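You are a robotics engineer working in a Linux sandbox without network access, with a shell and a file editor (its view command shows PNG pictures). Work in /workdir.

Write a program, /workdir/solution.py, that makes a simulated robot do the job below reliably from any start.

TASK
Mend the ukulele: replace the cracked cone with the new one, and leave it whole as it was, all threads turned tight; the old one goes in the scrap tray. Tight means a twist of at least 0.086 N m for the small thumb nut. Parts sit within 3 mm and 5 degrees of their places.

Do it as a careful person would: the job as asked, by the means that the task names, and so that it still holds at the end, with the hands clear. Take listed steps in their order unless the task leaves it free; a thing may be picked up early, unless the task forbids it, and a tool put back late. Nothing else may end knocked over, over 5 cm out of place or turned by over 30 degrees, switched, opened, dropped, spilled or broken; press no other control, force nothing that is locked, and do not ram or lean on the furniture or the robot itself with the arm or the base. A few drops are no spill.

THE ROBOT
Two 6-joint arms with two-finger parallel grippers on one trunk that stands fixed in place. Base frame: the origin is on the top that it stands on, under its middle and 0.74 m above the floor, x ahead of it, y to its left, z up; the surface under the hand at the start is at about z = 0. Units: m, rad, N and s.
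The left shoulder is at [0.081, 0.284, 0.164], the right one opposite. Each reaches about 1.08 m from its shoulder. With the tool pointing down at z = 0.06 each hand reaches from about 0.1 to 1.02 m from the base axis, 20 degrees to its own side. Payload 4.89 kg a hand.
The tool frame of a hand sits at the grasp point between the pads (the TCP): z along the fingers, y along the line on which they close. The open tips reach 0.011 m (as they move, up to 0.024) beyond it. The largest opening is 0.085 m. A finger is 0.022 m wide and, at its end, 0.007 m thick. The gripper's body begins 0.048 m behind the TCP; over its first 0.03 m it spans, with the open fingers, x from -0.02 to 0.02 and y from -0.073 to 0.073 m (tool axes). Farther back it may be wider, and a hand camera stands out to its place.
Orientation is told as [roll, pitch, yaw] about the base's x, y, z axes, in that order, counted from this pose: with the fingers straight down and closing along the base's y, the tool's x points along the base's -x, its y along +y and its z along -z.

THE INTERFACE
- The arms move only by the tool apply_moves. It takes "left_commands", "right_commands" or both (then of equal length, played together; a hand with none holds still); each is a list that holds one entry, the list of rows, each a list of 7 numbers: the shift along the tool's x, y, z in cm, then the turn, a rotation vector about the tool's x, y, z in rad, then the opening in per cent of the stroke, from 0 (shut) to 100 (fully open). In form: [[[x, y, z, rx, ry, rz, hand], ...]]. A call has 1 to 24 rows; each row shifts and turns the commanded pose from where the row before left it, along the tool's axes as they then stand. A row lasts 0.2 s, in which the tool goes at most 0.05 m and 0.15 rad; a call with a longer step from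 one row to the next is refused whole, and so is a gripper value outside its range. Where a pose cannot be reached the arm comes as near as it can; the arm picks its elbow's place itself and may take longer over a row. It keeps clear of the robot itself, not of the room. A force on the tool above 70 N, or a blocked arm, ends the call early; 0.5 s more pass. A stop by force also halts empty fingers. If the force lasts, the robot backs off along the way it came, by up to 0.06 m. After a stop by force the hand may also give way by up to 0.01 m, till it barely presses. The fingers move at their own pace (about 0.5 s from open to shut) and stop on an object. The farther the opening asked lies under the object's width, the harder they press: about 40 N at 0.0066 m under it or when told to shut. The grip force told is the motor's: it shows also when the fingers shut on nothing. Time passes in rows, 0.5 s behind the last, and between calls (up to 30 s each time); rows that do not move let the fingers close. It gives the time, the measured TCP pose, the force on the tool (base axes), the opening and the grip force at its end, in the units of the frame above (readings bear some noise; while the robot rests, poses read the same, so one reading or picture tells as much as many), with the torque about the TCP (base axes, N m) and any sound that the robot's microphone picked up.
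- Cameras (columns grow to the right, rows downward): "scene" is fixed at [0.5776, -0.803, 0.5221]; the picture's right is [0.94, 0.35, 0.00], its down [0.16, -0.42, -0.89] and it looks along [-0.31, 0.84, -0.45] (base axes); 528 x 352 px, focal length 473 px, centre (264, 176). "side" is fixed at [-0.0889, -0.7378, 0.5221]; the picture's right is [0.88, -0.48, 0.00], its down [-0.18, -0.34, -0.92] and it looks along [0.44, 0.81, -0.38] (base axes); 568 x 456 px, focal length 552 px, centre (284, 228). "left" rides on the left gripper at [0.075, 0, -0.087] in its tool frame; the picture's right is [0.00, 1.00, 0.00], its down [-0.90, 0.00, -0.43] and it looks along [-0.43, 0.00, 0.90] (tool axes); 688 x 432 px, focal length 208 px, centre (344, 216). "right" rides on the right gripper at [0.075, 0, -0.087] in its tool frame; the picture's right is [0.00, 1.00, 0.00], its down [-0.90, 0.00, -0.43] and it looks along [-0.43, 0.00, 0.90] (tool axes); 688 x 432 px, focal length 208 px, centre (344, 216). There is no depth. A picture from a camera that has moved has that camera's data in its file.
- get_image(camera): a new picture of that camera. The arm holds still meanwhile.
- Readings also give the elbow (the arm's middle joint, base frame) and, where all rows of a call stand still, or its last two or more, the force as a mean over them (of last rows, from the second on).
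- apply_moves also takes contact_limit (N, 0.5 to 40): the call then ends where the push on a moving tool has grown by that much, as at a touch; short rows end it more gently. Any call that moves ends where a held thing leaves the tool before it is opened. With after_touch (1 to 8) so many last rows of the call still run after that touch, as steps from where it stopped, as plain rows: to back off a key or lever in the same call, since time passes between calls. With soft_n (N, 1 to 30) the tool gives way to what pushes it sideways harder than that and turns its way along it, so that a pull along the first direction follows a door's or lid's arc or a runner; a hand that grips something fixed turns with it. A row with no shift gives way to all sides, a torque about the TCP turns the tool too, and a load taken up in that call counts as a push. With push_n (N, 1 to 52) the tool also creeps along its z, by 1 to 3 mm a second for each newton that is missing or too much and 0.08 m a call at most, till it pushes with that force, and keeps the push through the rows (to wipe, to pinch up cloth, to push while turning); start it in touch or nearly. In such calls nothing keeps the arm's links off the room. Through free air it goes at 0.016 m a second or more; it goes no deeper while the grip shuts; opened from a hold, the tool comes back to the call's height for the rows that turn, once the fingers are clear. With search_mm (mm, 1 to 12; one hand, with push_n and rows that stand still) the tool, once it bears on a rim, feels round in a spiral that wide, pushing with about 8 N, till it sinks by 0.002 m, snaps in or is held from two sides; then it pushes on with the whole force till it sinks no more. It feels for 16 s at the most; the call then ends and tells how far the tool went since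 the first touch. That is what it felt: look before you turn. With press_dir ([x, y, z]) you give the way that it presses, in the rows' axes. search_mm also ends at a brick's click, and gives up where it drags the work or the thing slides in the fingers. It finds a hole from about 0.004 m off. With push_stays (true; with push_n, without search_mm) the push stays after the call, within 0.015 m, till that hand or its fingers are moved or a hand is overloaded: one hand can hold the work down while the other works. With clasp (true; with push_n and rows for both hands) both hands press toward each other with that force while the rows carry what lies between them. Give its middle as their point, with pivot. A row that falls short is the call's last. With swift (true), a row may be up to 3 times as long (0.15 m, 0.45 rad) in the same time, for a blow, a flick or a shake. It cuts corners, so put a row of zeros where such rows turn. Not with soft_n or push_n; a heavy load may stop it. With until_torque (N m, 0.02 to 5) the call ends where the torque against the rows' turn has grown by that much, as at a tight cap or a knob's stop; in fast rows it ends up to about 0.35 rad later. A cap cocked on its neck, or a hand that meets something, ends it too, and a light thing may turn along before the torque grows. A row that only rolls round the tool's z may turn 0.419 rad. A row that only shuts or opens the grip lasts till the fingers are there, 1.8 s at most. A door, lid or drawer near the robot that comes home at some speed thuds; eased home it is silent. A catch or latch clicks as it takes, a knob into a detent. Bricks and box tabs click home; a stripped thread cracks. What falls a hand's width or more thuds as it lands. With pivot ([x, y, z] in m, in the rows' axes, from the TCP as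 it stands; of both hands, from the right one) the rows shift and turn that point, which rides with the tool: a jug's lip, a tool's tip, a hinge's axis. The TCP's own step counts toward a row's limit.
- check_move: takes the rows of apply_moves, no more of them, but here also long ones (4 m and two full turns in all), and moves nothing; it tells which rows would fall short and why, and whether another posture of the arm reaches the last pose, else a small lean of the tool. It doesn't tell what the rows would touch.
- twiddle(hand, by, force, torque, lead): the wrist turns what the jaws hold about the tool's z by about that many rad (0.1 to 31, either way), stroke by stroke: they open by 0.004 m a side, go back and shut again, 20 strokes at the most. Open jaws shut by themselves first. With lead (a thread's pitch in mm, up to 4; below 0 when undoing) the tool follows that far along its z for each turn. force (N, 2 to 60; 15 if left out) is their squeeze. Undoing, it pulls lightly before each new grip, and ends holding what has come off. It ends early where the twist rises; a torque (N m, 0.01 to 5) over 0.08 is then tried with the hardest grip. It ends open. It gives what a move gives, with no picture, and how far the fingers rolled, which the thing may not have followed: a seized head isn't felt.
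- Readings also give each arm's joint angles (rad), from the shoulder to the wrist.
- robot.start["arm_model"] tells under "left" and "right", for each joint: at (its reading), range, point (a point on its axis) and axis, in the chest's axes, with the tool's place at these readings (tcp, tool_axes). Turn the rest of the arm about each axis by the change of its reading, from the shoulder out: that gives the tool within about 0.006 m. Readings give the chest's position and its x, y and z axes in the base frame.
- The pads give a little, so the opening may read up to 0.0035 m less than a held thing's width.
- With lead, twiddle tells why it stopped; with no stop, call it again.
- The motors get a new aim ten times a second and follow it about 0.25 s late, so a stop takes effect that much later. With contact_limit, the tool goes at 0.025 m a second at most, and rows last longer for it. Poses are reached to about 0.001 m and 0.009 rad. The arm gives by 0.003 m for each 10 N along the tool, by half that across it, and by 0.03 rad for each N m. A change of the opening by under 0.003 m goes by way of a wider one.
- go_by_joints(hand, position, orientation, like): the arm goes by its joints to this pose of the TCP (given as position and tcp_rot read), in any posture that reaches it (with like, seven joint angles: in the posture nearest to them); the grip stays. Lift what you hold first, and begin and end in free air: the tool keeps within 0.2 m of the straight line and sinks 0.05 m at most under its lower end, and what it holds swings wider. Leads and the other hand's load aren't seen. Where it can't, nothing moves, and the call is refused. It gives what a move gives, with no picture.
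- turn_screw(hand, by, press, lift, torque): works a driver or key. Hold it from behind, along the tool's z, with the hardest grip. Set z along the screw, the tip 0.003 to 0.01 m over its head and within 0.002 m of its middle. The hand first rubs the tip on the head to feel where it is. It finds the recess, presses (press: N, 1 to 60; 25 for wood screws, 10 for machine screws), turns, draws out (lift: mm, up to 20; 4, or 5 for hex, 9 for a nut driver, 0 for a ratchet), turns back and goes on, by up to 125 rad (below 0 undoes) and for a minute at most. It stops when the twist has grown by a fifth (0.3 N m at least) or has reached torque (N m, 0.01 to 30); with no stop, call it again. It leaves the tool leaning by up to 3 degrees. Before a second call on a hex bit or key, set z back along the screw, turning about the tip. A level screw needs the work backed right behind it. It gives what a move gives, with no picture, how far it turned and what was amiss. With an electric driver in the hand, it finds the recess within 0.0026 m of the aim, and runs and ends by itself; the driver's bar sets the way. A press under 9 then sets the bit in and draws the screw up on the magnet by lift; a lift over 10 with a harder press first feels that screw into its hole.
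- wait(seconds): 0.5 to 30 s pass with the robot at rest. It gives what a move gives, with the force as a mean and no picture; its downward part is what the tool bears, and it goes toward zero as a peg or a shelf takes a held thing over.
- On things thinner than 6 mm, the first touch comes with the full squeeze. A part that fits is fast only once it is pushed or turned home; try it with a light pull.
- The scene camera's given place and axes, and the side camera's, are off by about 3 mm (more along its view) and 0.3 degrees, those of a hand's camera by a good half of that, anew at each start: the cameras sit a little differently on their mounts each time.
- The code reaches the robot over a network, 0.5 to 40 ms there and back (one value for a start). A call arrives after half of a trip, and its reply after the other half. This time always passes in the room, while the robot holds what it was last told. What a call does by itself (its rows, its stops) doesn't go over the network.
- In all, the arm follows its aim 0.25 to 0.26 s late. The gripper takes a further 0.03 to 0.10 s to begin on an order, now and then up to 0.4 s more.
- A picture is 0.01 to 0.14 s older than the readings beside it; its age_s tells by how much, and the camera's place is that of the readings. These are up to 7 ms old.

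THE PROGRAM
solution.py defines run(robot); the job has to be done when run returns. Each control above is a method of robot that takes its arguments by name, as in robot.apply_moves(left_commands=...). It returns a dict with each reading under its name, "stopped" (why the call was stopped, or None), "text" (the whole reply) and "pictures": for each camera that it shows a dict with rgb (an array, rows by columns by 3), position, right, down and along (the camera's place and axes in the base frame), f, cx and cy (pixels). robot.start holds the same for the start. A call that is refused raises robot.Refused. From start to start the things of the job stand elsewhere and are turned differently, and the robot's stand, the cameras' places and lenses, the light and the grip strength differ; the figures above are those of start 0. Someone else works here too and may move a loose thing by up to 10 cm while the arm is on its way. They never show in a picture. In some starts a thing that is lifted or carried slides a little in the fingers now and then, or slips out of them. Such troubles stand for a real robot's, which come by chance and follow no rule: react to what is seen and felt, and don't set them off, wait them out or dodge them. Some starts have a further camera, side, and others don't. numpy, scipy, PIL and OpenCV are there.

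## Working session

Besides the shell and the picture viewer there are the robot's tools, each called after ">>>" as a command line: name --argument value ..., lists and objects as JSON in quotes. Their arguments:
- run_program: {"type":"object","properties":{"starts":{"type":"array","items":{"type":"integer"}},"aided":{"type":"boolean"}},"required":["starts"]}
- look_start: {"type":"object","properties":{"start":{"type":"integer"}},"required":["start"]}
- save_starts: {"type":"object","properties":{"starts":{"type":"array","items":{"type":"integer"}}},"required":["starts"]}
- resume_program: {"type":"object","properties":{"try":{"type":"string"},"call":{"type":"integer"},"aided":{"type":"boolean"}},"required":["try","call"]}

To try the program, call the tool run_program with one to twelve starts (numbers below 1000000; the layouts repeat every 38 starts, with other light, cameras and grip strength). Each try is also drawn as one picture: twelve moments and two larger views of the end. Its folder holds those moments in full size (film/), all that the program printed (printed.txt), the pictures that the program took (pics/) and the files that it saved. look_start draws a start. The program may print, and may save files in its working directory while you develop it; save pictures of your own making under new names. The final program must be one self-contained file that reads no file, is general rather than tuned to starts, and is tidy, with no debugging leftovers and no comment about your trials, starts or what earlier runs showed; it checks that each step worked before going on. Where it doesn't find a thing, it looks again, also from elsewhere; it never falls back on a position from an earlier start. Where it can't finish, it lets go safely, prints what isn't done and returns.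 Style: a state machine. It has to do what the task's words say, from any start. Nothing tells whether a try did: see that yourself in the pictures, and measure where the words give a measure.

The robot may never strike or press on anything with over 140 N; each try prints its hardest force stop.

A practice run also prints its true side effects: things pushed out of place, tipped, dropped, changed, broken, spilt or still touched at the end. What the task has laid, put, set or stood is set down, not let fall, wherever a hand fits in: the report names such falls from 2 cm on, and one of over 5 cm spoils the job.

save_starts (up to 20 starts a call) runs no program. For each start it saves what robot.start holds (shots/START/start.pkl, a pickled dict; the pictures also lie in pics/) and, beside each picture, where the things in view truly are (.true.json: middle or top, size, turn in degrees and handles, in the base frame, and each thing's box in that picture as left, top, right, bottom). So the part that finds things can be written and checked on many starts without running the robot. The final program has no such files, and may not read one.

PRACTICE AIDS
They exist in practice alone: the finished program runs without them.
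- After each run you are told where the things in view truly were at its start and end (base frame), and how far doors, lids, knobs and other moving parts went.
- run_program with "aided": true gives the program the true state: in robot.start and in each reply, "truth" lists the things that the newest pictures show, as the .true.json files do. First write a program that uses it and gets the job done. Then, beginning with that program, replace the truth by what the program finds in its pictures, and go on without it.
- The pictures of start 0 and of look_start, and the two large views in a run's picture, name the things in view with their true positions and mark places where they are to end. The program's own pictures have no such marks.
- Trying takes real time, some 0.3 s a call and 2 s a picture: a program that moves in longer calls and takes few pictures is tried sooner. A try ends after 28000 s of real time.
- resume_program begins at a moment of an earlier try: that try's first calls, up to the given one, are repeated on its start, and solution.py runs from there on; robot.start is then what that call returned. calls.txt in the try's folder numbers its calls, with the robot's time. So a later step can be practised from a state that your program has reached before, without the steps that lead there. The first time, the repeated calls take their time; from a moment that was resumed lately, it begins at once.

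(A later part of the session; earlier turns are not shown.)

```bash
cd /workdir; ls; ls dev; wc -l dev/src/*; cat dev/mk.sh; grep -n "stands_on_stud" -A22 dev/src/f_bench.py | head -80
```

```text
dev
mont.py
pics
runs
shots
solution.py
start0
base.py
cases.py
e1.py
e2.py
e3.py
e4.py
e5.py
e6.py
ed.py
fuzz.py
hl.py
hook.py
inject.py
lay.py
lg.sh
mk.sh
nuts.py
res.py
rs.py
slides.py
src
src_v1
src_v2
src_v3
src_v4
src_v5
tr.sh
vis.py
vt.py
   88 dev/src/a_geom.py
  382 dev/src/b_vision.py
  171 dev/src/c_shapes.py
  211 dev/src/d_arm.py
  131 dev/src/e_parts.py
  368 dev/src/f_bench.py
  265 dev/src/g_hands.py
  212 dev/src/h_job.py
 1828 total
#!/bin/bash
cd /workdir; cat dev/src/[a-h]_*.py "$@" > solution.py; python -c "import ast;ast.parse(open('/workdir/solution.py').read())" && python -c "exec(open('/workdir/solution.py').read())" && wc -l solution.py
347:    def stands_on_stud(self, nut):
348-        """Whether a nut that was lost near its stud is seen upright on it."""
349-        seat = self.body @ nut.seat
350-        views = self.views_round(place_of(seat), 0.06) if apart(nut.pose, seat) < 0.04 else []
351-        spread = np.array([1.5, 1.5, 3, 0, 0, 0]) * MM
352-        return len(views) > 1 and NUT_ON_BRASS.find_near(views, raised(seat, 2 * MM), spread)[1] > 0.5
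353-
354-    def find(self, part):
355-        """Finds a part: standing where it was left, else wherever it has got to."""
356-        if not part.astray and tilt_of(part.pose) < 0.01:
357-            pose = self.inspect(part)
358-            if pose is None and part is self.new_cone and not self.on_body(part.pose):
359-                moved = self.spot_new_cone()
360-                if moved is not None:
361-                    part.pose = moved
362-                    pose = self.inspect(part)
363-            if pose is None:
364-                part.astray = True
365-            else:
366-                part.pose = pose
367-        if part.astray:
368-            part.pose, part.astray = self.search(part), False
```

```bash
cd /workdir; cat dev/src/a_geom.py dev/src/b_vision.py
```

```text
"""Mend the resonator ukulele: take it apart, scrap the cracked cone, fit the new one, rebuild it.

The job runs as a state machine (see Job). Everything is found with the hand cameras by fitting
the outlines of the known shapes to the pictures. A hand's frame has its origin at the TCP and its
z pointing from the fingers to the wrist; a thing's frame has its origin under its middle and z up.
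"""
import copy
import enum
import itertools
import math

import cv2
import numpy as np
from scipy.ndimage import minimum_filter1d
from scipy.optimize import least_squares
from scipy.spatial.transform import Rotation

PI = math.pi
MM = 0.001
TOOL_AXES = np.array([-1.0, 1.0, -1.0])     # hand axes to tool axes, and back
LEVEL = np.array([MM, MM, 0, 0.01, 0, 0])   # the ways in which a thing that stands level can be off


# ---------------------------------------------------------------- frames

def frames(values):
    """The 4 x 4 poses for rows of x, y, z, yaw, pitch and roll."""
    poses = np.tile(np.eye(4), (len(values), 1, 1))
    poses[:, :3, :3] = Rotation.from_euler("xyz", values[:, :2:-1]).as_matrix()
    poses[:, :3, 3] = values[:, :3]
    return poses


def frame(x=0.0, y=0.0, z=0.0, yaw=0.0, pitch=0.0, roll=0.0):
    return frames(np.array([[x, y, z, yaw, pitch, roll]]))[0]


def frame_mm(x=0.0, y=0.0, z=0.0, yaw=0.0):
    return frame(x * MM, y * MM, z * MM, yaw)


def place_of(pose):
    return pose[..., :3, 3]


def angles_of(pose):
    """Yaw, pitch and roll."""
    return Rotation.from_matrix(pose[:3, :3]).as_euler("xyz")[::-1]


def angle_of(pose):
    return Rotation.from_matrix(pose[:3, :3]).magnitude()


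def tilt_of(pose):
    return np.arccos(np.clip(pose[..., 2, 2], -1.0, 1.0))


def raised(pose, height):
    return frame(z=height) @ pose


def apply(pose, points):
    return points @ pose[:3, :3].T + pose[:3, 3]


def apply_each(poses, points):
    return points @ poses[:, :3, :3].transpose(0, 2, 1) + poses[:, None, :3, 3]


def wrap(angle, period=2 * PI):
    return (angle + period / 2) % period - period / 2


def unit(vectors):
    return vectors / (np.linalg.norm(vectors, axis=-1, keepdims=True) + 1e-12)


def apart(first, second):
    """The level distance between two poses."""
    return float(np.linalg.norm(place_of(first)[:2] - place_of(second)[:2]))


def thinned(points, count):
    return points[::max(1, len(points) // count)]


inverse = np.linalg.inv


# ---------------------------------------------------------------- pictures

def ramp(value, low, high):
    return np.clip((value - low) / (high - low), 0.0, 1.0)


def finger_reach(gap):
    """How far the finger tips reach beyond the TCP at this opening."""
    return float(np.interp(gap, [0.017, 0.025, 0.039, 0.051, 0.085],
                           [0.0243, 0.0239, 0.0227, 0.0208, 0.0108]))


def finger_sections(gap):
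    """Cuts through one half of the gripper from its tip up: half width, from y, to y and z in mm."""
    tip, inner = -finger_reach(gap) / MM, gap / 2 / MM
    return np.array([(11.5, inner - 0.3, inner + 8.5, tip - 0.5),
                     (12.0, inner - 0.3, inner + 10, tip + 18),
                     (14.0, inner - 0.3, inner + 24, tip + 36),
                     (16.0, inner / 2 - 2, inner / 2 + 50, 45.0),
                     (22.0, -10.0, 60.0, 55.0),
                     (30.0, -10.0, 60.0, 80.0)])


def shades_of(rgb):
    """Maps that are about 1 higher on things of one colour than around them."""
    rgb = rgb.astype(np.float32)
    red, green, blue = rgb[..., 0], rgb[..., 1], rgb[..., 2]
    peak = rgb.max(axis=2)
    level = peak + 12
    light = np.log(rgb.mean(axis=2) + 10) / 0.7
    red_lead, green_lead = (red - green) / level, (green - blue) / level
    brass = ramp(green_lead, 0.18, 0.40) * ramp(red_lead, 0.45, 0.35)
    wooden = ramp(abs(red_lead - 0.20), 0.12, 0.09) * ramp(abs(green_lead - 0.23), 0.11, 0.08)
    slope_u, slope_v = (cv2.Sobel(light, cv2.CV_32F, *way, scale=1 / 8) for way in ((1, 0), (0, 1)))
    uu, uv, vv = (cv2.GaussianBlur(product, (0, 0), 1.2)
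                  for product in (slope_u * slope_u, slope_u * slope_v, slope_v * slope_v))
    return {
        "rgb": rgb,
        "grain": np.dstack([uu - vv, 2 * uv]) / (uu + vv + 0.0008)[..., None],
        "blue": ramp(blue - red, -30, 60),
        "brass": brass,
        "not brass": 1 - brass,
        "grey": ramp((peak - rgb.min(axis=2)) / level, 0.38, 0.18),
        "red": ramp(red_lead, 0.33, 0.50),
        "wood": wooden * ramp(light - np.average(light, weights=wooden + 1e-6), -0.8, -0.6),
        "light": light,
        "dark": -light,
        "change": light,
    }


class View:
    """A hand camera's picture, with the pose that the hand had."""

    def __init__(self, picture, hand, mount, gap):
        self.shades = shades_of(picture["rgb"])
        self.focal = float(picture["f"])
        self.middle = np.array([picture["cx"], picture["cy"]], float) - 0.5
        self.hand = hand
        self.set_mount(mount)
        self.shades["seen"] = self._past_fingers(gap)

    def set_mount(self, mount):
        self.eye = place_of(self.hand @ mount)
        self.to_camera = inverse(self.hand @ mount)

    def _past_fingers(self, gap):
        """1 where the gripper does not hide the room."""
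        seen = np.ones(self.shades["light"].shape, np.float32)
        for side in (1, -1):
            corners = [[(x, side * y, z) for x in (-wide, wide) for y in (near, far)]
                       for wide, near, far, z in finger_sections(gap)]
            for lower, upper in zip(corners, corners[1:]):
                self._hide(seen, apply(self.hand, np.array(lower + upper) * MM))
        return seen

    def without(self, points):
        """The same view, with the part of it that these points cover counted as hidden."""
        view = copy.copy(self)
        view.shades = dict(self.shades, seen=self.shades["seen"].copy())
        view._hide(view.shades["seen"], points)
        return view

    def _hide(self, seen, points):
        cv2.fillConvexPoly(seen, cv2.convexHull(np.round(self.project(points)).astype(np.int32)), 0.0)

    def project(self, points):
        local = apply(self.to_camera, points)
        return self.middle + self.focal * local[..., :2] / np.maximum(local[..., 2:], 0.005)

    def sample(self, shade, pixels):
        """A shade at these pixels, which come in rows and columns."""
        return cv2.remap(self.shades[shade], pixels.astype(np.float32), None, cv2.INTER_LINEAR)

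    def flatten(self, shade, grid, height):
        """A shade as it lies on a level plane, seen from above."""
        return self.sample(shade, self.project(np.dstack([grid, np.full(grid.shape[:2], height)])))

    def trace(self, pose, points, tangents):
        """The pixels of a thing's edge points and their outward directions in the picture."""
        pixels = self.project(apply(pose, points))
        along = unit(self.project(apply(pose, points + 0.1 * MM * tangents)) - pixels)
        return pixels, np.stack([-along[:, 1], along[:, 0]], axis=1)


def grid_round(centre, half, cell):
    steps = np.arange(-round(half / cell), round(half / cell) + 1) * cell
    return np.dstack(np.meshgrid(centre[0] + steps, centre[1] + steps, indexing="ij"))


# ---------------------------------------------------------------- shapes (given in mm)

def ring(radius, z, x=0.0, y=0.0, count=32):
    turn = np.arange(count) * 2 * PI / count
    return np.stack([x + radius * np.cos(turn), y + radius * np.sin(turn), np.full(count, z)], 1)


def drum(radius, bottom, top, count=32):
    return np.vstack([ring(radius, bottom, count=count), ring(radius, top, count=count)])


def block(xs, ys, zs):
    return np.array([(x, y, z) for x in xs for y in ys for z in zs], float)


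class Edges:
    """A group of edges across which one shade falls. The shade "change" may also rise."""

    weight = 1.0

    def drop(self, inner, outer):
        return abs(inner - outer) * 2 if self.shade == "change" else inner - outer


class Lines(Edges):
    """Closed edges on a thing's top. Going along each, the shade is high on the left."""

    def __init__(self, shade, *loops):
        self.shade = shade
        self.points = np.vstack(loops) * MM
        self.tangents = unit(np.vstack([np.roll(p, -1, 0) - np.roll(p, 1, 0) for p in loops]))

    def edges(self, view, pose):
        return self.points, self.tangents


class Bores(Lines):
    """The mouths of holes that go through a thing, from its top down to z = 0."""

    def __init__(self, shade, *loops, weight=1.0):
        super().__init__(shade, *loops)
        self.weight = weight

    def edges(self, view, pose):
        if unit(view.eye - place_of(pose)) @ pose[:3, 2] > 0:
            return self.points, self.tangents
        return self.points * [1, 1, 0], -self.tangents


class Solids(Edges):
    """Convex bodies of one shade, whose joint silhouette is the edge."""

    def __init__(self, shade, *bodies):
        self.shade = shade
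        self.bodies = [body * MM for body in bodies]
        self.points = np.vstack(self.bodies)

    def edges(self, view, pose):
        shadows = [view.project(apply(pose, body)).astype(np.float32) for body in self.bodies]
        orders = [cv2.convexHull(s, clockwise=True, returnPoints=False).ravel() for s in shadows]
        hulls = [shadow[order] for shadow, order in zip(shadows, orders)]
        points, tangents = [], []
        for body, order, hull in zip(self.bodies, orders, hulls):
            sides = np.roll(hull, -1, 0) - hull
            lengths = np.linalg.norm(sides, axis=1) + 1e-9
            ends = np.cumsum(lengths)
            run = (np.arange(64) + 0.5) * ends[-1] / 64
            side = np.searchsorted(ends, run)
            share = (1 - (ends[side] - run) / lengths[side])[:, None]
            corners, steps = body[order], np.roll(body[order], -1, 0) - body[order]
            bare = [all(cv2.pointPolygonTest(other, (float(u), float(v)), True) < -0.3
                        for other in hulls if other is not hull)
                    for u, v in hull[side] + share * sides[side]]
            points.append((corners[side] + share * steps[side])[bare])
            tangents.append(unit(steps[side])[bare])
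        return np.vstack(points), np.vstack(tangents)


class Shape:
    """What a thing looks like: its edges, and its plan view if it is searched for on a plane."""

    def __init__(self, *groups, plan=None):
        self.groups = groups
        self.plan = plan if plan is None else plan * MM
        self.points = np.vstack([group.points for group in groups])
        self.centre = frame(*(self.points.min(axis=0) + self.points.max(axis=0)) / 2)
        self.size = np.linalg.norm(self.points - place_of(self.centre), axis=1).max()

    def scores(self, view, poses):
        """For each of some nearby poses, the share of the edges in view that show there, sharp or blurred."""
        poses = np.asarray(poses)
        middle = poses[np.argmin(((poses - poses.mean(axis=0)) ** 2).sum(axis=(1, 2)))]
        total = 0.0
        for group in self.groups:
            points, tangents = group.edges(view, middle)
            outward = view.trace(middle, points, tangents)[1]
            pixels = view.project(apply_each(poses, points))
            for slack in (1.25, 2.5):
                inner, outer = pixels - slack * outward, pixels + slack * outward
                seen = view.sample("seen", inner) * view.sample("seen", outer)
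                drop = group.drop(view.sample(group.shade, inner), view.sample(group.shade, outer))
                total += group.weight * (seen * ramp(drop, 0.1, 0.5)).sum(1) / np.maximum(seen.sum(1), len(points) / 4)
        return total / sum(2 * group.weight for group in self.groups)

    def score(self, view, pose):
        return float(self.scores(view, [pose])[0])

    def match(self, view, pose, reach):
        """Looks for each edge within reach pixels. Gives a function: how far a pose misses them."""
        steps = np.arange(-reach - 3.25, reach + 3.26, 0.5)
        between = steps[3:-4] + 0.25
        window = (abs(between) <= reach) * (1 - abs(between) / (4 * reach))
        found = []
        for group in self.groups:
            points, tangents = group.edges(view, pose)
            pixels, outward = view.trace(pose, points, tangents)
            across = pixels[:, None] + steps[:, None] * outward[:, None]
            shade = view.sample(group.shade, across)
            right_way = ramp(group.drop(shade[:, :-7], shade[:, 7:]), 0.15, 0.5)
            change = np.linalg.norm(np.diff(view.sample("rgb", across), axis=1), axis=2)[:, 3:-3]
            best = (cv2.blur(change, (3, 1)) * right_way * window).argmax(axis=1)
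            mass = change ** 2 * (abs(between - between[best, None]) <= 1.01)
            edge = pixels + ((mass * between).sum(1) / (mass.sum(1) + 1e-9))[:, None] * outward
            seen = view.sample("seen", edge[:, None] + np.array([[-1.5], [1.5]]) * outward[:, None])
            found.append((points, edge, outward, right_way[np.arange(len(best)), best] * seen.min(1)))
        points, edge, outward, weight = (np.concatenate(column) for column in zip(*found))
        return lambda at: weight * ((view.project(apply(at, points)) - edge) * outward).sum(1)

    def spots(self, view, centre, half, level, yaws, count):
        """The likeliest poses for the thing standing at this level, by its plan view."""
        size = np.linalg.norm(self.plan[:, :2], axis=1).max()
        cell = min(size / 6, 4 * MM)
        grid = grid_round(centre, half + size, cell)
        height = level + self.plan[0, 2]
        seen = view.flatten("seen", grid, height)
        shade = view.flatten(self.groups[0].shade, grid, height)
        shade = np.where(seen > 0.99, shade - np.median(shade), 0).astype(np.float32)
        radius = round(size / cell) + 5
        answers = []
        for yaw in yaws:
            inside = np.zeros((2 * radius + 1,) * 2, np.float32)
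            corners = apply(frame(yaw=yaw), self.plan)[:, 1::-1] / cell + radius
            cv2.fillPoly(inside, [np.round(corners).astype(np.int32)], 1.0)
            core = cv2.erode(inside, np.ones((3, 3)))
            band = cv2.dilate(inside, np.ones((9, 9))) - cv2.dilate(inside, np.ones((3, 3)))
            kernel = core / core.sum() - band / band.sum()
            answers.append(cv2.filter2D(shade, -1, kernel, borderType=cv2.BORDER_CONSTANT))
        best, turn = np.max(answers, axis=0), np.argmax(answers, axis=0)
        best[np.linalg.norm(grid - centre[:2], axis=2) > half] = 0
        poses = []
        while len(poses) < count and best.max() > 0.12:
            at = np.unravel_index(best.argmax(), best.shape)
            poses.append(frame(*grid[at], level, yaws[turn[at]]))
            best[np.linalg.norm(grid - grid[at], axis=2) < size] = 0
        return poses

    def scan(self, views, pose, spread, pivot=None, counts=9):
        """The best pose on a grid of shifts and turns about the pivot, up to spread each way."""
        pivot = pose if pivot is None else pivot
        axes = [np.linspace(-1, 1, n) if s else [0.0] for s, n in zip(spread, np.broadcast_to(counts, 6))]
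        shares = np.stack(np.meshgrid(*axes, indexing="ij"), axis=-1).reshape(-1, 6)
        poses = pivot @ frames(shares * spread) @ inverse(pivot) @ pose
        scores = sum(self.scores(view, poses) for view in views)
        return poses[np.argmax(scores - 0.005 * (shares ** 2).sum(1))]

    def fit(self, views, pose, spread, pivot=None):
        """Draws a nearly right pose onto the edges in the pictures. Gives the pose and its score."""
        pivot = pose if pivot is None else pivot
        spread = np.array(spread, float)
        free = np.flatnonzero(spread)
        rest = inverse(pivot) @ pose

        def moved(values):
            change = np.zeros(6)
            change[free] = values * spread[free]
            return pivot @ frame(*change) @ rest

        def misses(values):
            at = moved(values)
            return np.concatenate([match(at) for match in matches] + [0.5 * values])

        values = np.zeros(len(free))
        for reach in (3.0, 2.0, 1.5):
            matches = [self.match(view, moved(values), reach) for view in views]
            values = least_squares(misses, values, loss="cauchy", f_scale=reach / 4, max_nfev=12).x
        pose = moved(values)
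        return pose, float(np.mean([self.score(view, pose) for view in views]))

    def find_near(self, views, pose, spread, pivot=None, counts=9):
        return self.fit(views, self.scan(views, pose, spread, pivot, counts), spread, pivot)

    def refine(self, views, pose, spread):
        """Fits a rough pose of the thing, however it is turned. Gives the pose and its score."""
        for _ in range(2):
            pose, score = self.fit(views, pose, spread, pose @ self.centre)
        return pose, score

    def contrast(self, view, poses, band):
        """A broad measure of how the thing stands out at each pose, however that is turned."""
        compass = ring(1.0, 0.0, count=24)[:, :2]
        blobs = [group for group in self.groups if isinstance(group, Solids) and group.shade != "change"]
        blobs = blobs or self.groups[:1]
        total = 0.0
        for group in blobs:
            pixels = view.project(apply_each(poses, thinned(group.points, 32))).astype(np.float32)
            rim = np.take_along_axis(pixels, (compass[::2] @ pixels.transpose(0, 2, 1)).argmax(2)[..., None], 1)
            rim = np.stack([rim, (rim + np.roll(rim, -1, 1)) / 2], axis=2).reshape(len(poses), -1, 2)
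            spokes = rim - rim.mean(axis=1, keepdims=True)
            slack = band * np.linalg.norm(spokes, axis=2, keepdims=True).mean(axis=1, keepdims=True)
            inner, outer = rim - band * spokes, rim + slack * compass
            within = np.minimum(view.sample(group.shade, inner), view.sample(group.shade, rim - 2 * band * spokes))
            drop = within - view.sample(group.shade, outer)
            seen = view.sample("seen", inner) * view.sample("seen", outer)
            total += (seen * ramp(drop, 0.0, 0.6)).sum(1) / np.maximum(seen.sum(1), 16)
        return total / len(blobs)

    def hunt(self, views, poses, doubt, spin):
        """Climbs from many random poses to those that suit the pictures best. Gives them in order."""
        chance = np.random.default_rng(0)
        stride = np.array([self.size] * 3 + [1.5 * spin, 1.5, 1.5])

        def rate(some, band):
            return np.concatenate([np.mean([self.contrast(view, lot, band) for view in views], axis=0) - doubt(lot)
                                   for lot in np.array_split(some, len(some) // 2000 + 1)])

        for kept, band in ((600, 0.3), (400, 0.2), (250, 0.12), (150, 0.07)):
            scores = rate(poses, band)
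            best = np.argsort(-scores)[:kept]
            poses, scores = poses[best], scores[best]
            for _ in range(25):
                steps = chance.normal(size=(len(poses), 6)) * stride * band * chance.random((len(poses), 1))
                tried = poses @ self.centre @ frames(steps) @ inverse(self.centre)
                rated = rate(tried, band)
                poses[rated > scores] = tried[rated > scores]
                scores = np.maximum(scores, rated)
        order = np.argsort(-scores)
        return poses[order[scores[order] > 0.15]]

    def unlike(self, poses, count, by_turn):
        """The first few of these poses that differ from each other in place or, if asked, in how they are turned."""
        marks = np.hstack([place_of(poses @ self.centre) / self.size / (1 if by_turn else 4),
                           poses[:, :3, 2] * by_turn, poses[:, :3, 1] * by_turn * (self.size > 0.02)])
        chosen, left = [], np.ones(len(poses), bool)
        while len(chosen) < count and left.any():
            chosen.append(poses[left.argmax()])
            left &= np.linalg.norm(marks - marks[left.argmax()], axis=1) > 0.35
        return chosen


def calibrate(views, shape, pose, mount):
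    """Finds where the camera truly sits on its hand, from several views of one level thing."""
    spread = np.array([3 * MM] * 3 + [0.01] * 3 + [10 * MM, 10 * MM, 0.05])

    def unpack(values):
        change = values * spread
        seat = mount @ frame(*change[:6])
        for view in views:
            view.set_mount(seat)
        return seat, pose @ frame(change[6], change[7], 0.0, change[8])

    def misses(values):
        at = unpack(values)[1]
        return np.concatenate([match(at) for match in matches] + [0.5 * values])

    values = np.zeros(9)
    for reach in (8.0, 5.0, 3.0, 2.0, 1.5):
        matches = [shape.match(view, unpack(values)[1], reach) for view in views]
        values = least_squares(misses, values, loss="cauchy", f_scale=reach / 4, max_nfev=15).x
    mount, pose = unpack(values)
    return mount, pose, min(shape.score(view, pose) for view in views)
```

```bash
cd /workdir; cat dev/src/c_shapes.py dev/src/d_arm.py
```

```text
# ---------------------------------------------------------------- the things (mm)

# The ukulele's frame lies on its top, over the middle of the well, with the neck toward -y.
TOP_HEIGHT = 73 * MM
BODY_RADII = [      # the edge of the painted top round (0, -50), from the tail on, every 3 degrees
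    156.9, 157.0, 157.2, 157.6, 158.1, 158.6, 159.1, 159.6, 159.8, 159.9, 159.5, 158.7, 157.4,
    155.5, 153.3, 150.7, 147.7, 144.3, 140.6, 136.6, 132.3, 127.8, 123.0, 118.1, 113.1, 108.0,
    102.9, 97.9, 93.4, 89.5, 86.3, 83.7, 81.7, 80.3, 79.4, 79.0, 79.0, 79.5, 80.6, 82.4, 84.8,
    88.6, 93.9, 101.1, 110.0, 119.4, 128.2, 135.5, 141.4, 146.4, 150.4, 153.2, 155.2, 156.4,
    157.3, 157.6, 157.6, 157.5, 157.3, 157.1, 157.0]


def body_outline():
    radii = np.array(BODY_RADII + BODY_RADII[-2:0:-1])
    turn = np.radians(3 * np.arange(len(radii)))
    return np.stack([-radii * np.sin(turn), radii * np.cos(turn) - 50, np.full(len(radii), -0.25)], 1)


def plate_holes():
    """The four fields of sound holes in the cover plate."""
    return [ring(2.3, 2.0, radius * math.cos(turn), radius * math.sin(turn), count=6)
            for radius, count in ((40, 3), (50, 4), (60, 5), (69, 4))
            for quarter in range(4)
            for turn in (quarter + 0.5) * PI / 2 + (np.arange(count) - (count - 1) / 2) * 9.6 / radius]


def oblong(half_x, half_y, z):
    return np.array([(half_x, -half_y, z), (half_x, half_y, z), (-half_x, half_y, z), (-half_x, -half_y, z)], float)


class RidgedCone(Shape):
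    """A cone may have the colour of what lies round it, so it is told by the run of its ridges."""

    def __init__(self):
        self.boss = Shape(Lines("change", ring(20, 27), ring(10.5, 27)))
        super().__init__(Lines("change", ring(74, 1, count=64)), *self.boss.groups)
        self.ridges = Lines("light", *(ring(radius, (74 - radius) * 0.39, count=25) for radius in range(26, 73, 5)))

    def contrast(self, view, poses, band=None):
        pixels = view.project(apply_each(poses, self.ridges.points))
        ahead = view.project(apply_each(poses, self.ridges.points + 0.1 * MM * self.ridges.tangents))
        along = unit(ahead - pixels)
        grain = view.sample("grain", pixels)
        agree = (grain[..., 0] * (along[..., 1] ** 2 - along[..., 0] ** 2)
                 - grain[..., 1] * 2 * along[..., 0] * along[..., 1])
        seen = view.sample("seen", pixels)
        return 1.25 * (seen * agree).sum(1) / np.maximum(seen.sum(1), seen.shape[1] * 0.6)

    def scores(self, view, poses):
        return (super().scores(view, poses) + self.contrast(view, np.asarray(poses))) / 2

    def refine(self, views, pose, spread):
        """Finds the boss, then the tilt about it. The rings of the empty well have no boss."""
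        pose = self.boss.scan(views, pose, [12 * MM] * 3 + [0] * 3, counts=13)
        for sweep in (0.45, 0.2):
            pose = self.scan(views, pose, [0, 0, 0, 0, sweep, sweep], pose @ self.boss.centre, 25)
            pose, score = self.fit(views, pose, spread, pose @ self.centre)
        return pose, min(score, np.mean([self.boss.score(view, pose) for view in views]))


class HoledPlate(Shape):
    """The cover plate, whose turn shows only in its sound holes."""

    def __init__(self):
        super().__init__(Lines("grey", ring(92, 2, count=72)), Lines("dark", *plate_holes()))

    def refine(self, views, pose, spread):
        pose = super().refine(views, pose, spread)[0]
        return super().refine(views, self.scan(views, pose, [0, 0, 0, PI / 4, 0, 0], counts=91), spread)


BODY = Shape(Lines("blue", body_outline()), plan=body_outline())
TRAY = Shape(Solids("red", block((-88.5, 88.5), (-88.5, 88.5), (0, 35))), plan=oblong(90, 90, 25))
BRIGHT_CONE = Shape(Solids("grey", np.vstack([drum(74, 0, 1.9, count=64), ring(20, 27)])), plan=ring(74, 2))
CONE = RidgedCone()
PLATE = HoledPlate()
NUT = Shape(Solids("brass", drum(8.7, 6, 14.8), drum(5.8, 0, 6)), Bores("dark", ring(2.3, 14.8, count=24)))
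NUT_ON_BRASS = Shape(Solids("change", drum(8.9, 6, 14.9), drum(5.9, 0, 6)), NUT.groups[1])
FALLEN_NUT = Shape(NUT.groups[0], NUT_ON_BRASS.groups[0], Bores("dark", ring(2.3, 14.8, count=8), weight=0.4))
TAILPIECE = Shape(Solids("brass", block((-17, 17), (-25, 25), (0, 3)), block((-17, 17), (-25, -18), (0, 11.4))),
                  Bores("not brass", ring(2.4, 3, count=12), ring(2.1, 3, y=19, count=12), weight=0.5))
BISCUIT = Shape(Solids("dark", drum(20, 6, 13.5)), Solids("light", block((-17.8, 17.8), (-2, 2), (13.5, 21.5))))


# ---------------------------------------------------------------- room and bulk

def spaced(start, end, step=1.0):
    return np.linspace(start, end, math.ceil(np.linalg.norm(np.subtract(end, start)) / step) + 1)


def lathed(*profile):
    """Points on the surface that a profile of radii and heights sweeps round z."""
    return np.vstack([ring(radius, z, count=math.ceil(2 * PI * radius) + 1)
                      for start, end in zip(profile, profile[1:]) for radius, z in spaced(start, end)])


def slab(xs, ys, zs, step=1.0):
    return block(spaced(*xs, step), spaced(*ys, step), spaced(*zs, step))


def hand_bulk(gap):
    """Points on the fingers, the gripper, the camera and the wrist."""
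    sections = finger_sections(gap)
    cuts = np.vstack([spaced(*sections[at:at + 2], step) for at, step in enumerate((3.0, 9.0, 9.0, 9.0, 9.0))])
    half = np.vstack([block(np.linspace(-wide, wide, 5), (near, far), [z]) for wide, near, far, z in cuts])
    camera = slab((-97, -27), (-25, 25), (72, 72), 14.0)
    wrist = [ring(48, z, count=10) for z in (110, 170, 230)]
    return np.vstack([half, half * [1, -1, 1], camera, *wrist]) * MM


class Relief:
    """A map of how high the things on the table reach."""

    CELL = 1.5 * MM
    CORNER = np.array([-0.15, -0.55])

    def __init__(self, heights=None):
        self.heights = np.zeros((640, 800), np.float32) if heights is None else heights

    def _cells(self, points):
        cells = np.round((points[..., :2] - self.CORNER) / self.CELL).astype(np.int32)
        return np.clip(cells, 0, np.array(self.heights.shape, np.int32) - 1)

    def paint(self, pose, outline):
        """Sets the height within a level outline that is given in mm."""
        corners = apply(pose, outline * MM)
        cv2.fillPoly(self.heights, [self._cells(corners)[:, ::-1].copy()], float(corners[0, 2]))

    def add(self, points):
        np.maximum.at(self.heights, tuple(self._cells(points).T), points[:, 2].astype(np.float32))

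    def grown(self, reach):
        """The same map with everything wider by this much, or narrower if that is below 0."""
        size = 2 * round(abs(reach) / self.CELL) + 1
        disc = cv2.getStructuringElement(cv2.MORPH_ELLIPSE, (size, size))
        return Relief((cv2.dilate if reach > 0 else cv2.erode)(self.heights, disc))

    def under(self, points):
        cells = self._cells(points)
        return self.heights[cells[..., 0], cells[..., 1]]

    def clearance(self, poses, bulk):
        """For each pose of a thing, by how much it could sink before it touches."""
        lots = (apply_each(lot, bulk) for lot in np.array_split(poses, len(poses) * len(bulk) // 500000 + 1))
        return np.concatenate([(points[..., 2] - self.under(points)).min(axis=1) for points in lots])


def bare_relief(body, tray):
    """The table with the ukulele's body in its cradle, the scrap tray and the leaflet."""
    relief = Relief()
    sunk = -TOP_HEIGHT / MM
    relief.paint(body @ frame_mm(y=-60), oblong(120, 187, sunk + 6))
    for x, y in block((-89, 89), (100, -86, -205), [0])[:, :2]:
        relief.paint(body, ring(11, sunk + 45, x, y))
    relief.paint(body, (body_outline() + [0, 50, 0]) * [1.025, 1.02, 0] - [0, 50, 0])
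    relief.paint(body, ring(75.5, -28, count=72))
    relief.paint(body, ring(62, -68, count=72))
    relief.paint(body @ frame_mm(y=-380), oblong(24, 244, 7))
    for x, y, top in ((0, 84, 14), (0, 103, 8), (66, -52, 11), (-66, -52, 11)):
        relief.paint(body, ring(2.2, top, x, y))
    if tray is not None:
        relief.paint(tray, oblong(91, 91, 35))
        relief.paint(tray, oblong(85, 85, 4))
    # The leaflet leans away behind the ukulele, on the right of the tray.
    end = (body[1, 3] + 0.17 if tray is None else tray[1, 3] - 0.115) / MM
    for rise in range(10, 280, 10):
        front = body[0, 3] / MM + 134 + rise * 0.6
        relief.paint(frame_mm(front + 300, end - 500), oblong(300, 500, rise))
    return relief


# ---------------------------------------------------------------- the arms

HIGH = 0.40     # a height of the hand that clears everything on the table


class Trouble(Exception):
    """A step did not work out; it may be tried again."""


class Arm:
    """One arm with its gripper and its hand camera."""

    STROKE = 0.085
    UPPER, FORE, ASIDE, AHEAD, TOOL = 0.425, 0.392, 0.134, 0.1, 0.242   # the links, from the shoulder to the TCP
    NEAREST = 0.255     # how close to its own foot the hand can work
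    REST_ROUTES = {     # bearing from the arm's foot, distance from it, height and yaw of the hand
        "left": [(-0.7, 0.34, 0.62, -0.3), (-1.2, 0.29, 0.66, -0.8), (-1.7, 0.28, 0.66, -1.2)],
        "right": [(-0.2, 0.36, 0.60, 0.0), (-0.85, 0.28, 0.66, -1.3), (-1.7, 0.28, 0.66, -1.9)],
    }

    def __init__(self, robot, side):
        self.robot, self.side = robot, side
        self.sign = 1 if side == "left" else -1
        self.read(robot.start)
        self.opening = self.STROKE
        self.mid_yaw = -0.9 * self.sign                     # the middle of the wrist's range
        self.easy_yaw = 0.0 if side == "left" else PI / 2   # the yaw at which it likes to work
        self.resting = False
        self.calibrated = False
        self.hurried = False        # whether the last move was fast enough to leave a sway
        self.wall = np.inf          # the y up to which the room is free
        self.shoulder = np.add(robot.start["chest position"], robot.start["arm_model"][side]["point"][0])
        self.foot = self.shoulder[:2]
        picture = robot.start["pictures"][side]
        camera = np.eye(4)
        camera[:3] = np.stack([picture[key] for key in ("right", "down", "along", "position")], axis=1)
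        self.mount = inverse(self.pose) @ camera

    def read(self, reply):
        roll, pitch, yaw = reply[self.side + "_tcp_rot"]
        joints = reply[self.side + "_joint angles"]
        wound = (joints[6] - joints[0]) * self.sign
        self.values = np.array([*reply[self.side + "_position"], wound + wrap(yaw - wound), pitch, roll])
        self.pose = frame(*self.values)
        self.gap = reply[self.side + "_finger_gap"]
        return reply

    def look(self):
        if self.hurried:
            self._stand()
        picture = self.robot.get_image(camera=self.side)["pictures"][self.side]
        return View(picture, self.pose, self.mount, self.gap)

    def values_of(self, pose):
        """A pose's x, y, z, yaw, pitch and roll, with the wrist wound the way that has room."""
        yaw, pitch, roll = angles_of(pose)
        about = self.values[3] if abs(wrap(yaw - self.values[3])) < 0.4 else self.mid_yaw
        return np.array([*place_of(pose), about + wrap(yaw - about), pitch, roll])

    def _poses(self, way, step, turn=0.14):
        """Evenly spaced poses from where the hand is through the given values."""
        way = np.vstack([self.values, way])
        legs = np.diff(way, axis=0)
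        lengths = np.maximum(np.linalg.norm(legs[:, :3], axis=1) / step, abs(legs[:, 3:]).sum(1) / turn)
        run = np.cumsum([0.0, *(lengths + 1e-9)])
        marks = np.linspace(0, run[-1], math.ceil(run[-1]) + 1)
        return frames(np.stack([np.interp(marks, run, column) for column in way.T], axis=1))

    def _commands(self, poses):
        changes = inverse(poses[:-1]) @ poses[1:]
        turns = Rotation.from_matrix(changes[:, :3, :3]).as_rotvec()
        rows = np.column_stack([place_of(changes) * TOOL_AXES * 100, turns * TOOL_AXES,
                                np.full(len(changes), self.opening / self.STROKE * 100)])
        return {self.side + "_commands": [rows.tolist()]}

    def _play(self, poses, **options):
        """Goes from pose to pose. Tells whether a touch that was asked for ended the move."""
        last = inverse(poses[-2]) @ poses[-1]
        self.hurried = np.linalg.norm(place_of(last)) > 6 * MM or angle_of(last) > 0.03
        for first in range(0, len(poses) - 1, 24):
            lot = poses[first:first + 25]
            stopped = self.read(self.robot.apply_moves(**self._commands(lot), **options))["stopped"]
            if stopped and "left the tool" in stopped:
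                raise Trouble("the part left the fingers")
            if stopped and "blocked" in stopped:
                self._retrace(lot)
                self.wall -= 0.015
                raise Trouble(f"the {self.side} arm has met something")
            if stopped and not options:
                raise Trouble(f"the {self.side} arm was stopped on its way")
            if stopped:
                return True
            distance, angle = self.misses(lot[-1])
            if distance > 0.012 or angle > 0.08:
                self._retrace(lot)
                raise Trouble(f"the {self.side} arm cannot get there")
        return False

    def _retrace(self, poses):
        """Goes back to the first of the poses along which the hand has got stuck."""
        nearest = np.argmin([np.dot(self.misses(pose), [1.0, 0.1]) for pose in poses])
        back = self._poses([self.values_of(pose) for pose in poses[nearest::-1]], 0.03)
        for first in range(0, len(back) - 1, 24):
            self.read(self.robot.apply_moves(**self._commands(back[first:first + 25])))

    def _stand(self, count=1, **options):
        return self._play(np.array([self.pose] * (count + 1)), **options)

    def misses(self, target):
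        """The distance and the angle by which the hand is off a pose."""
        change = inverse(target) @ self.pose
        return np.linalg.norm(place_of(change)), angle_of(change)

    def room(self, hands):
        """For poses of the hand: by how much the arm stays within its reach and off the wall."""
        wrists = place_of(hands) + self.TOOL * hands[..., :3, 2] - self.shoulder
        far = np.maximum(np.linalg.norm(wrists[..., :2], axis=-1), self.ASIDE)
        bearing = np.arctan2(wrists[..., 1], wrists[..., 0]) + self.sign * np.arcsin(self.ASIDE / far)
        out, up = np.sqrt(far ** 2 - self.ASIDE ** 2) - self.AHEAD, wrists[..., 2]
        span = np.hypot(out, up)
        bend = np.arccos(np.clip((self.UPPER ** 2 + span ** 2 - self.FORE ** 2) / (2 * self.UPPER * span), -1, 1))
        elbow = self.UPPER * np.cos(np.arctan2(up, out) + bend)
        leftmost = self.foot[1] + np.maximum(out * np.sin(bearing), elbow * np.sin(bearing))
        return np.min([far - self.NEAREST, self.UPPER + self.FORE - 0.005 - span, self.wall - 0.065 - leftmost], axis=0)

    def room_over(self, places):
        """The least room that the arm has while it works on things at these places on the table."""
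        hands = np.tile(np.eye(4), places.shape[:-1] + (3, 1, 1))
        hands[..., :2, 3], hands[..., 2, 3] = places[..., None, :2], (0.04, 0.1, 0.16)
        return self.room(hands).min(axis=-1)

    def reaches(self, target):
        """Whether the arm can get to a pose by way of a point over it."""
        if self.room(target) < -0.012:
            return False
        near = target @ frame(z=0.016)
        poses = [*self._poses([self.values_of(raised(near, 0.04))], 0.1, 0.45), raised(near, 0.02), near, target]
        return not any("fall short" in key for key in self.robot.check_move(**self._commands(np.array(poses))))

    def follow(self, way, step, **options):
        """Goes through the given values, where nothing should be in the way."""
        if self._play(self._poses(way, step), **options):
            raise Trouble(f"something is in the way of the {self.side} hand")

    def move(self, target, step=0.04, **options):
        self.follow([self.values_of(target)], step, **options)

    def settle(self, target, within=0.35 * MM):
        """Works off the small error that friction leaves after a move."""
        for _ in range(10):
            distance, angle = self.misses(target)
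            if apart(self.pose, target) < within and distance < 3 * within and angle < 20 * within:
                break
            share = 1.0 if distance > 2 * MM else 0.7
            self._play(self._poses([self.values + share * (self.values_of(target) - self.values)], 0.02))

    def feel_to(self, target, force=3.0, step=MM):
        """Goes slowly toward a pose. Tells whether it touched something."""
        return self._play(self._poses([self.values_of(target)], step), contact_limit=force)

    def back_off(self, distance):
        self.move(self.pose @ frame(z=distance), 0.01)

    def wriggle(self, width_mm):
        """Presses a held part lightly and feels round for the hole or stud under it."""
        self._stand(2, push_n=5, search_mm=width_mm)

    def open_to(self, width):
        width = min(width, self.STROKE)
        if width != self.opening:
            self.opening = width
            self._stand()

    def shut(self):
        self.opening = 0.0
        self._stand(2)

    def twiddle(self, turn, force, torque):
        """Turns a nut between open fingers, tightening if turn is above 0. Gives why it stopped and how far it went."""
        reply = self.read(self.robot.twiddle(hand=self.side, by=turn, force=force, torque=torque,
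                                             lead=math.copysign(0.05, turn)))
        stopped = reply["stopped"] or ""
        self.opening = 0.0 if "come off" in stopped else self.gap
        return stopped, abs(reply.get("fingers rolled", 0.0))

    def rise_to(self, height, step=0.04):
        if self.pose[2, 3] < height - 2 * MM:
            self.move(raised(self.pose, height - self.pose[2, 3]), step)

    def _rest_route(self):
        return [frame(*(self.foot + far * np.array([math.cos(bearing), math.sin(bearing)])), height, yaw)
                for bearing, far, height, yaw in self.REST_ROUTES[self.side]]

    def rest(self):
        """Folds the arm up, out of the other one's way."""
        if not self.resting:
            self.rise_to(HIGH)
            for pose in self._rest_route():
                self.move(pose)
            self.resting = True

    def wake(self, pose):
        """Brings the hand from its rest, or from the start, to a high pose."""
        if self.resting:
            for pose in self._rest_route()[-2::-1]:
                self.move(pose)
            self.resting = False
        self.rise_to(HIGH)
        self.move(pose)
```

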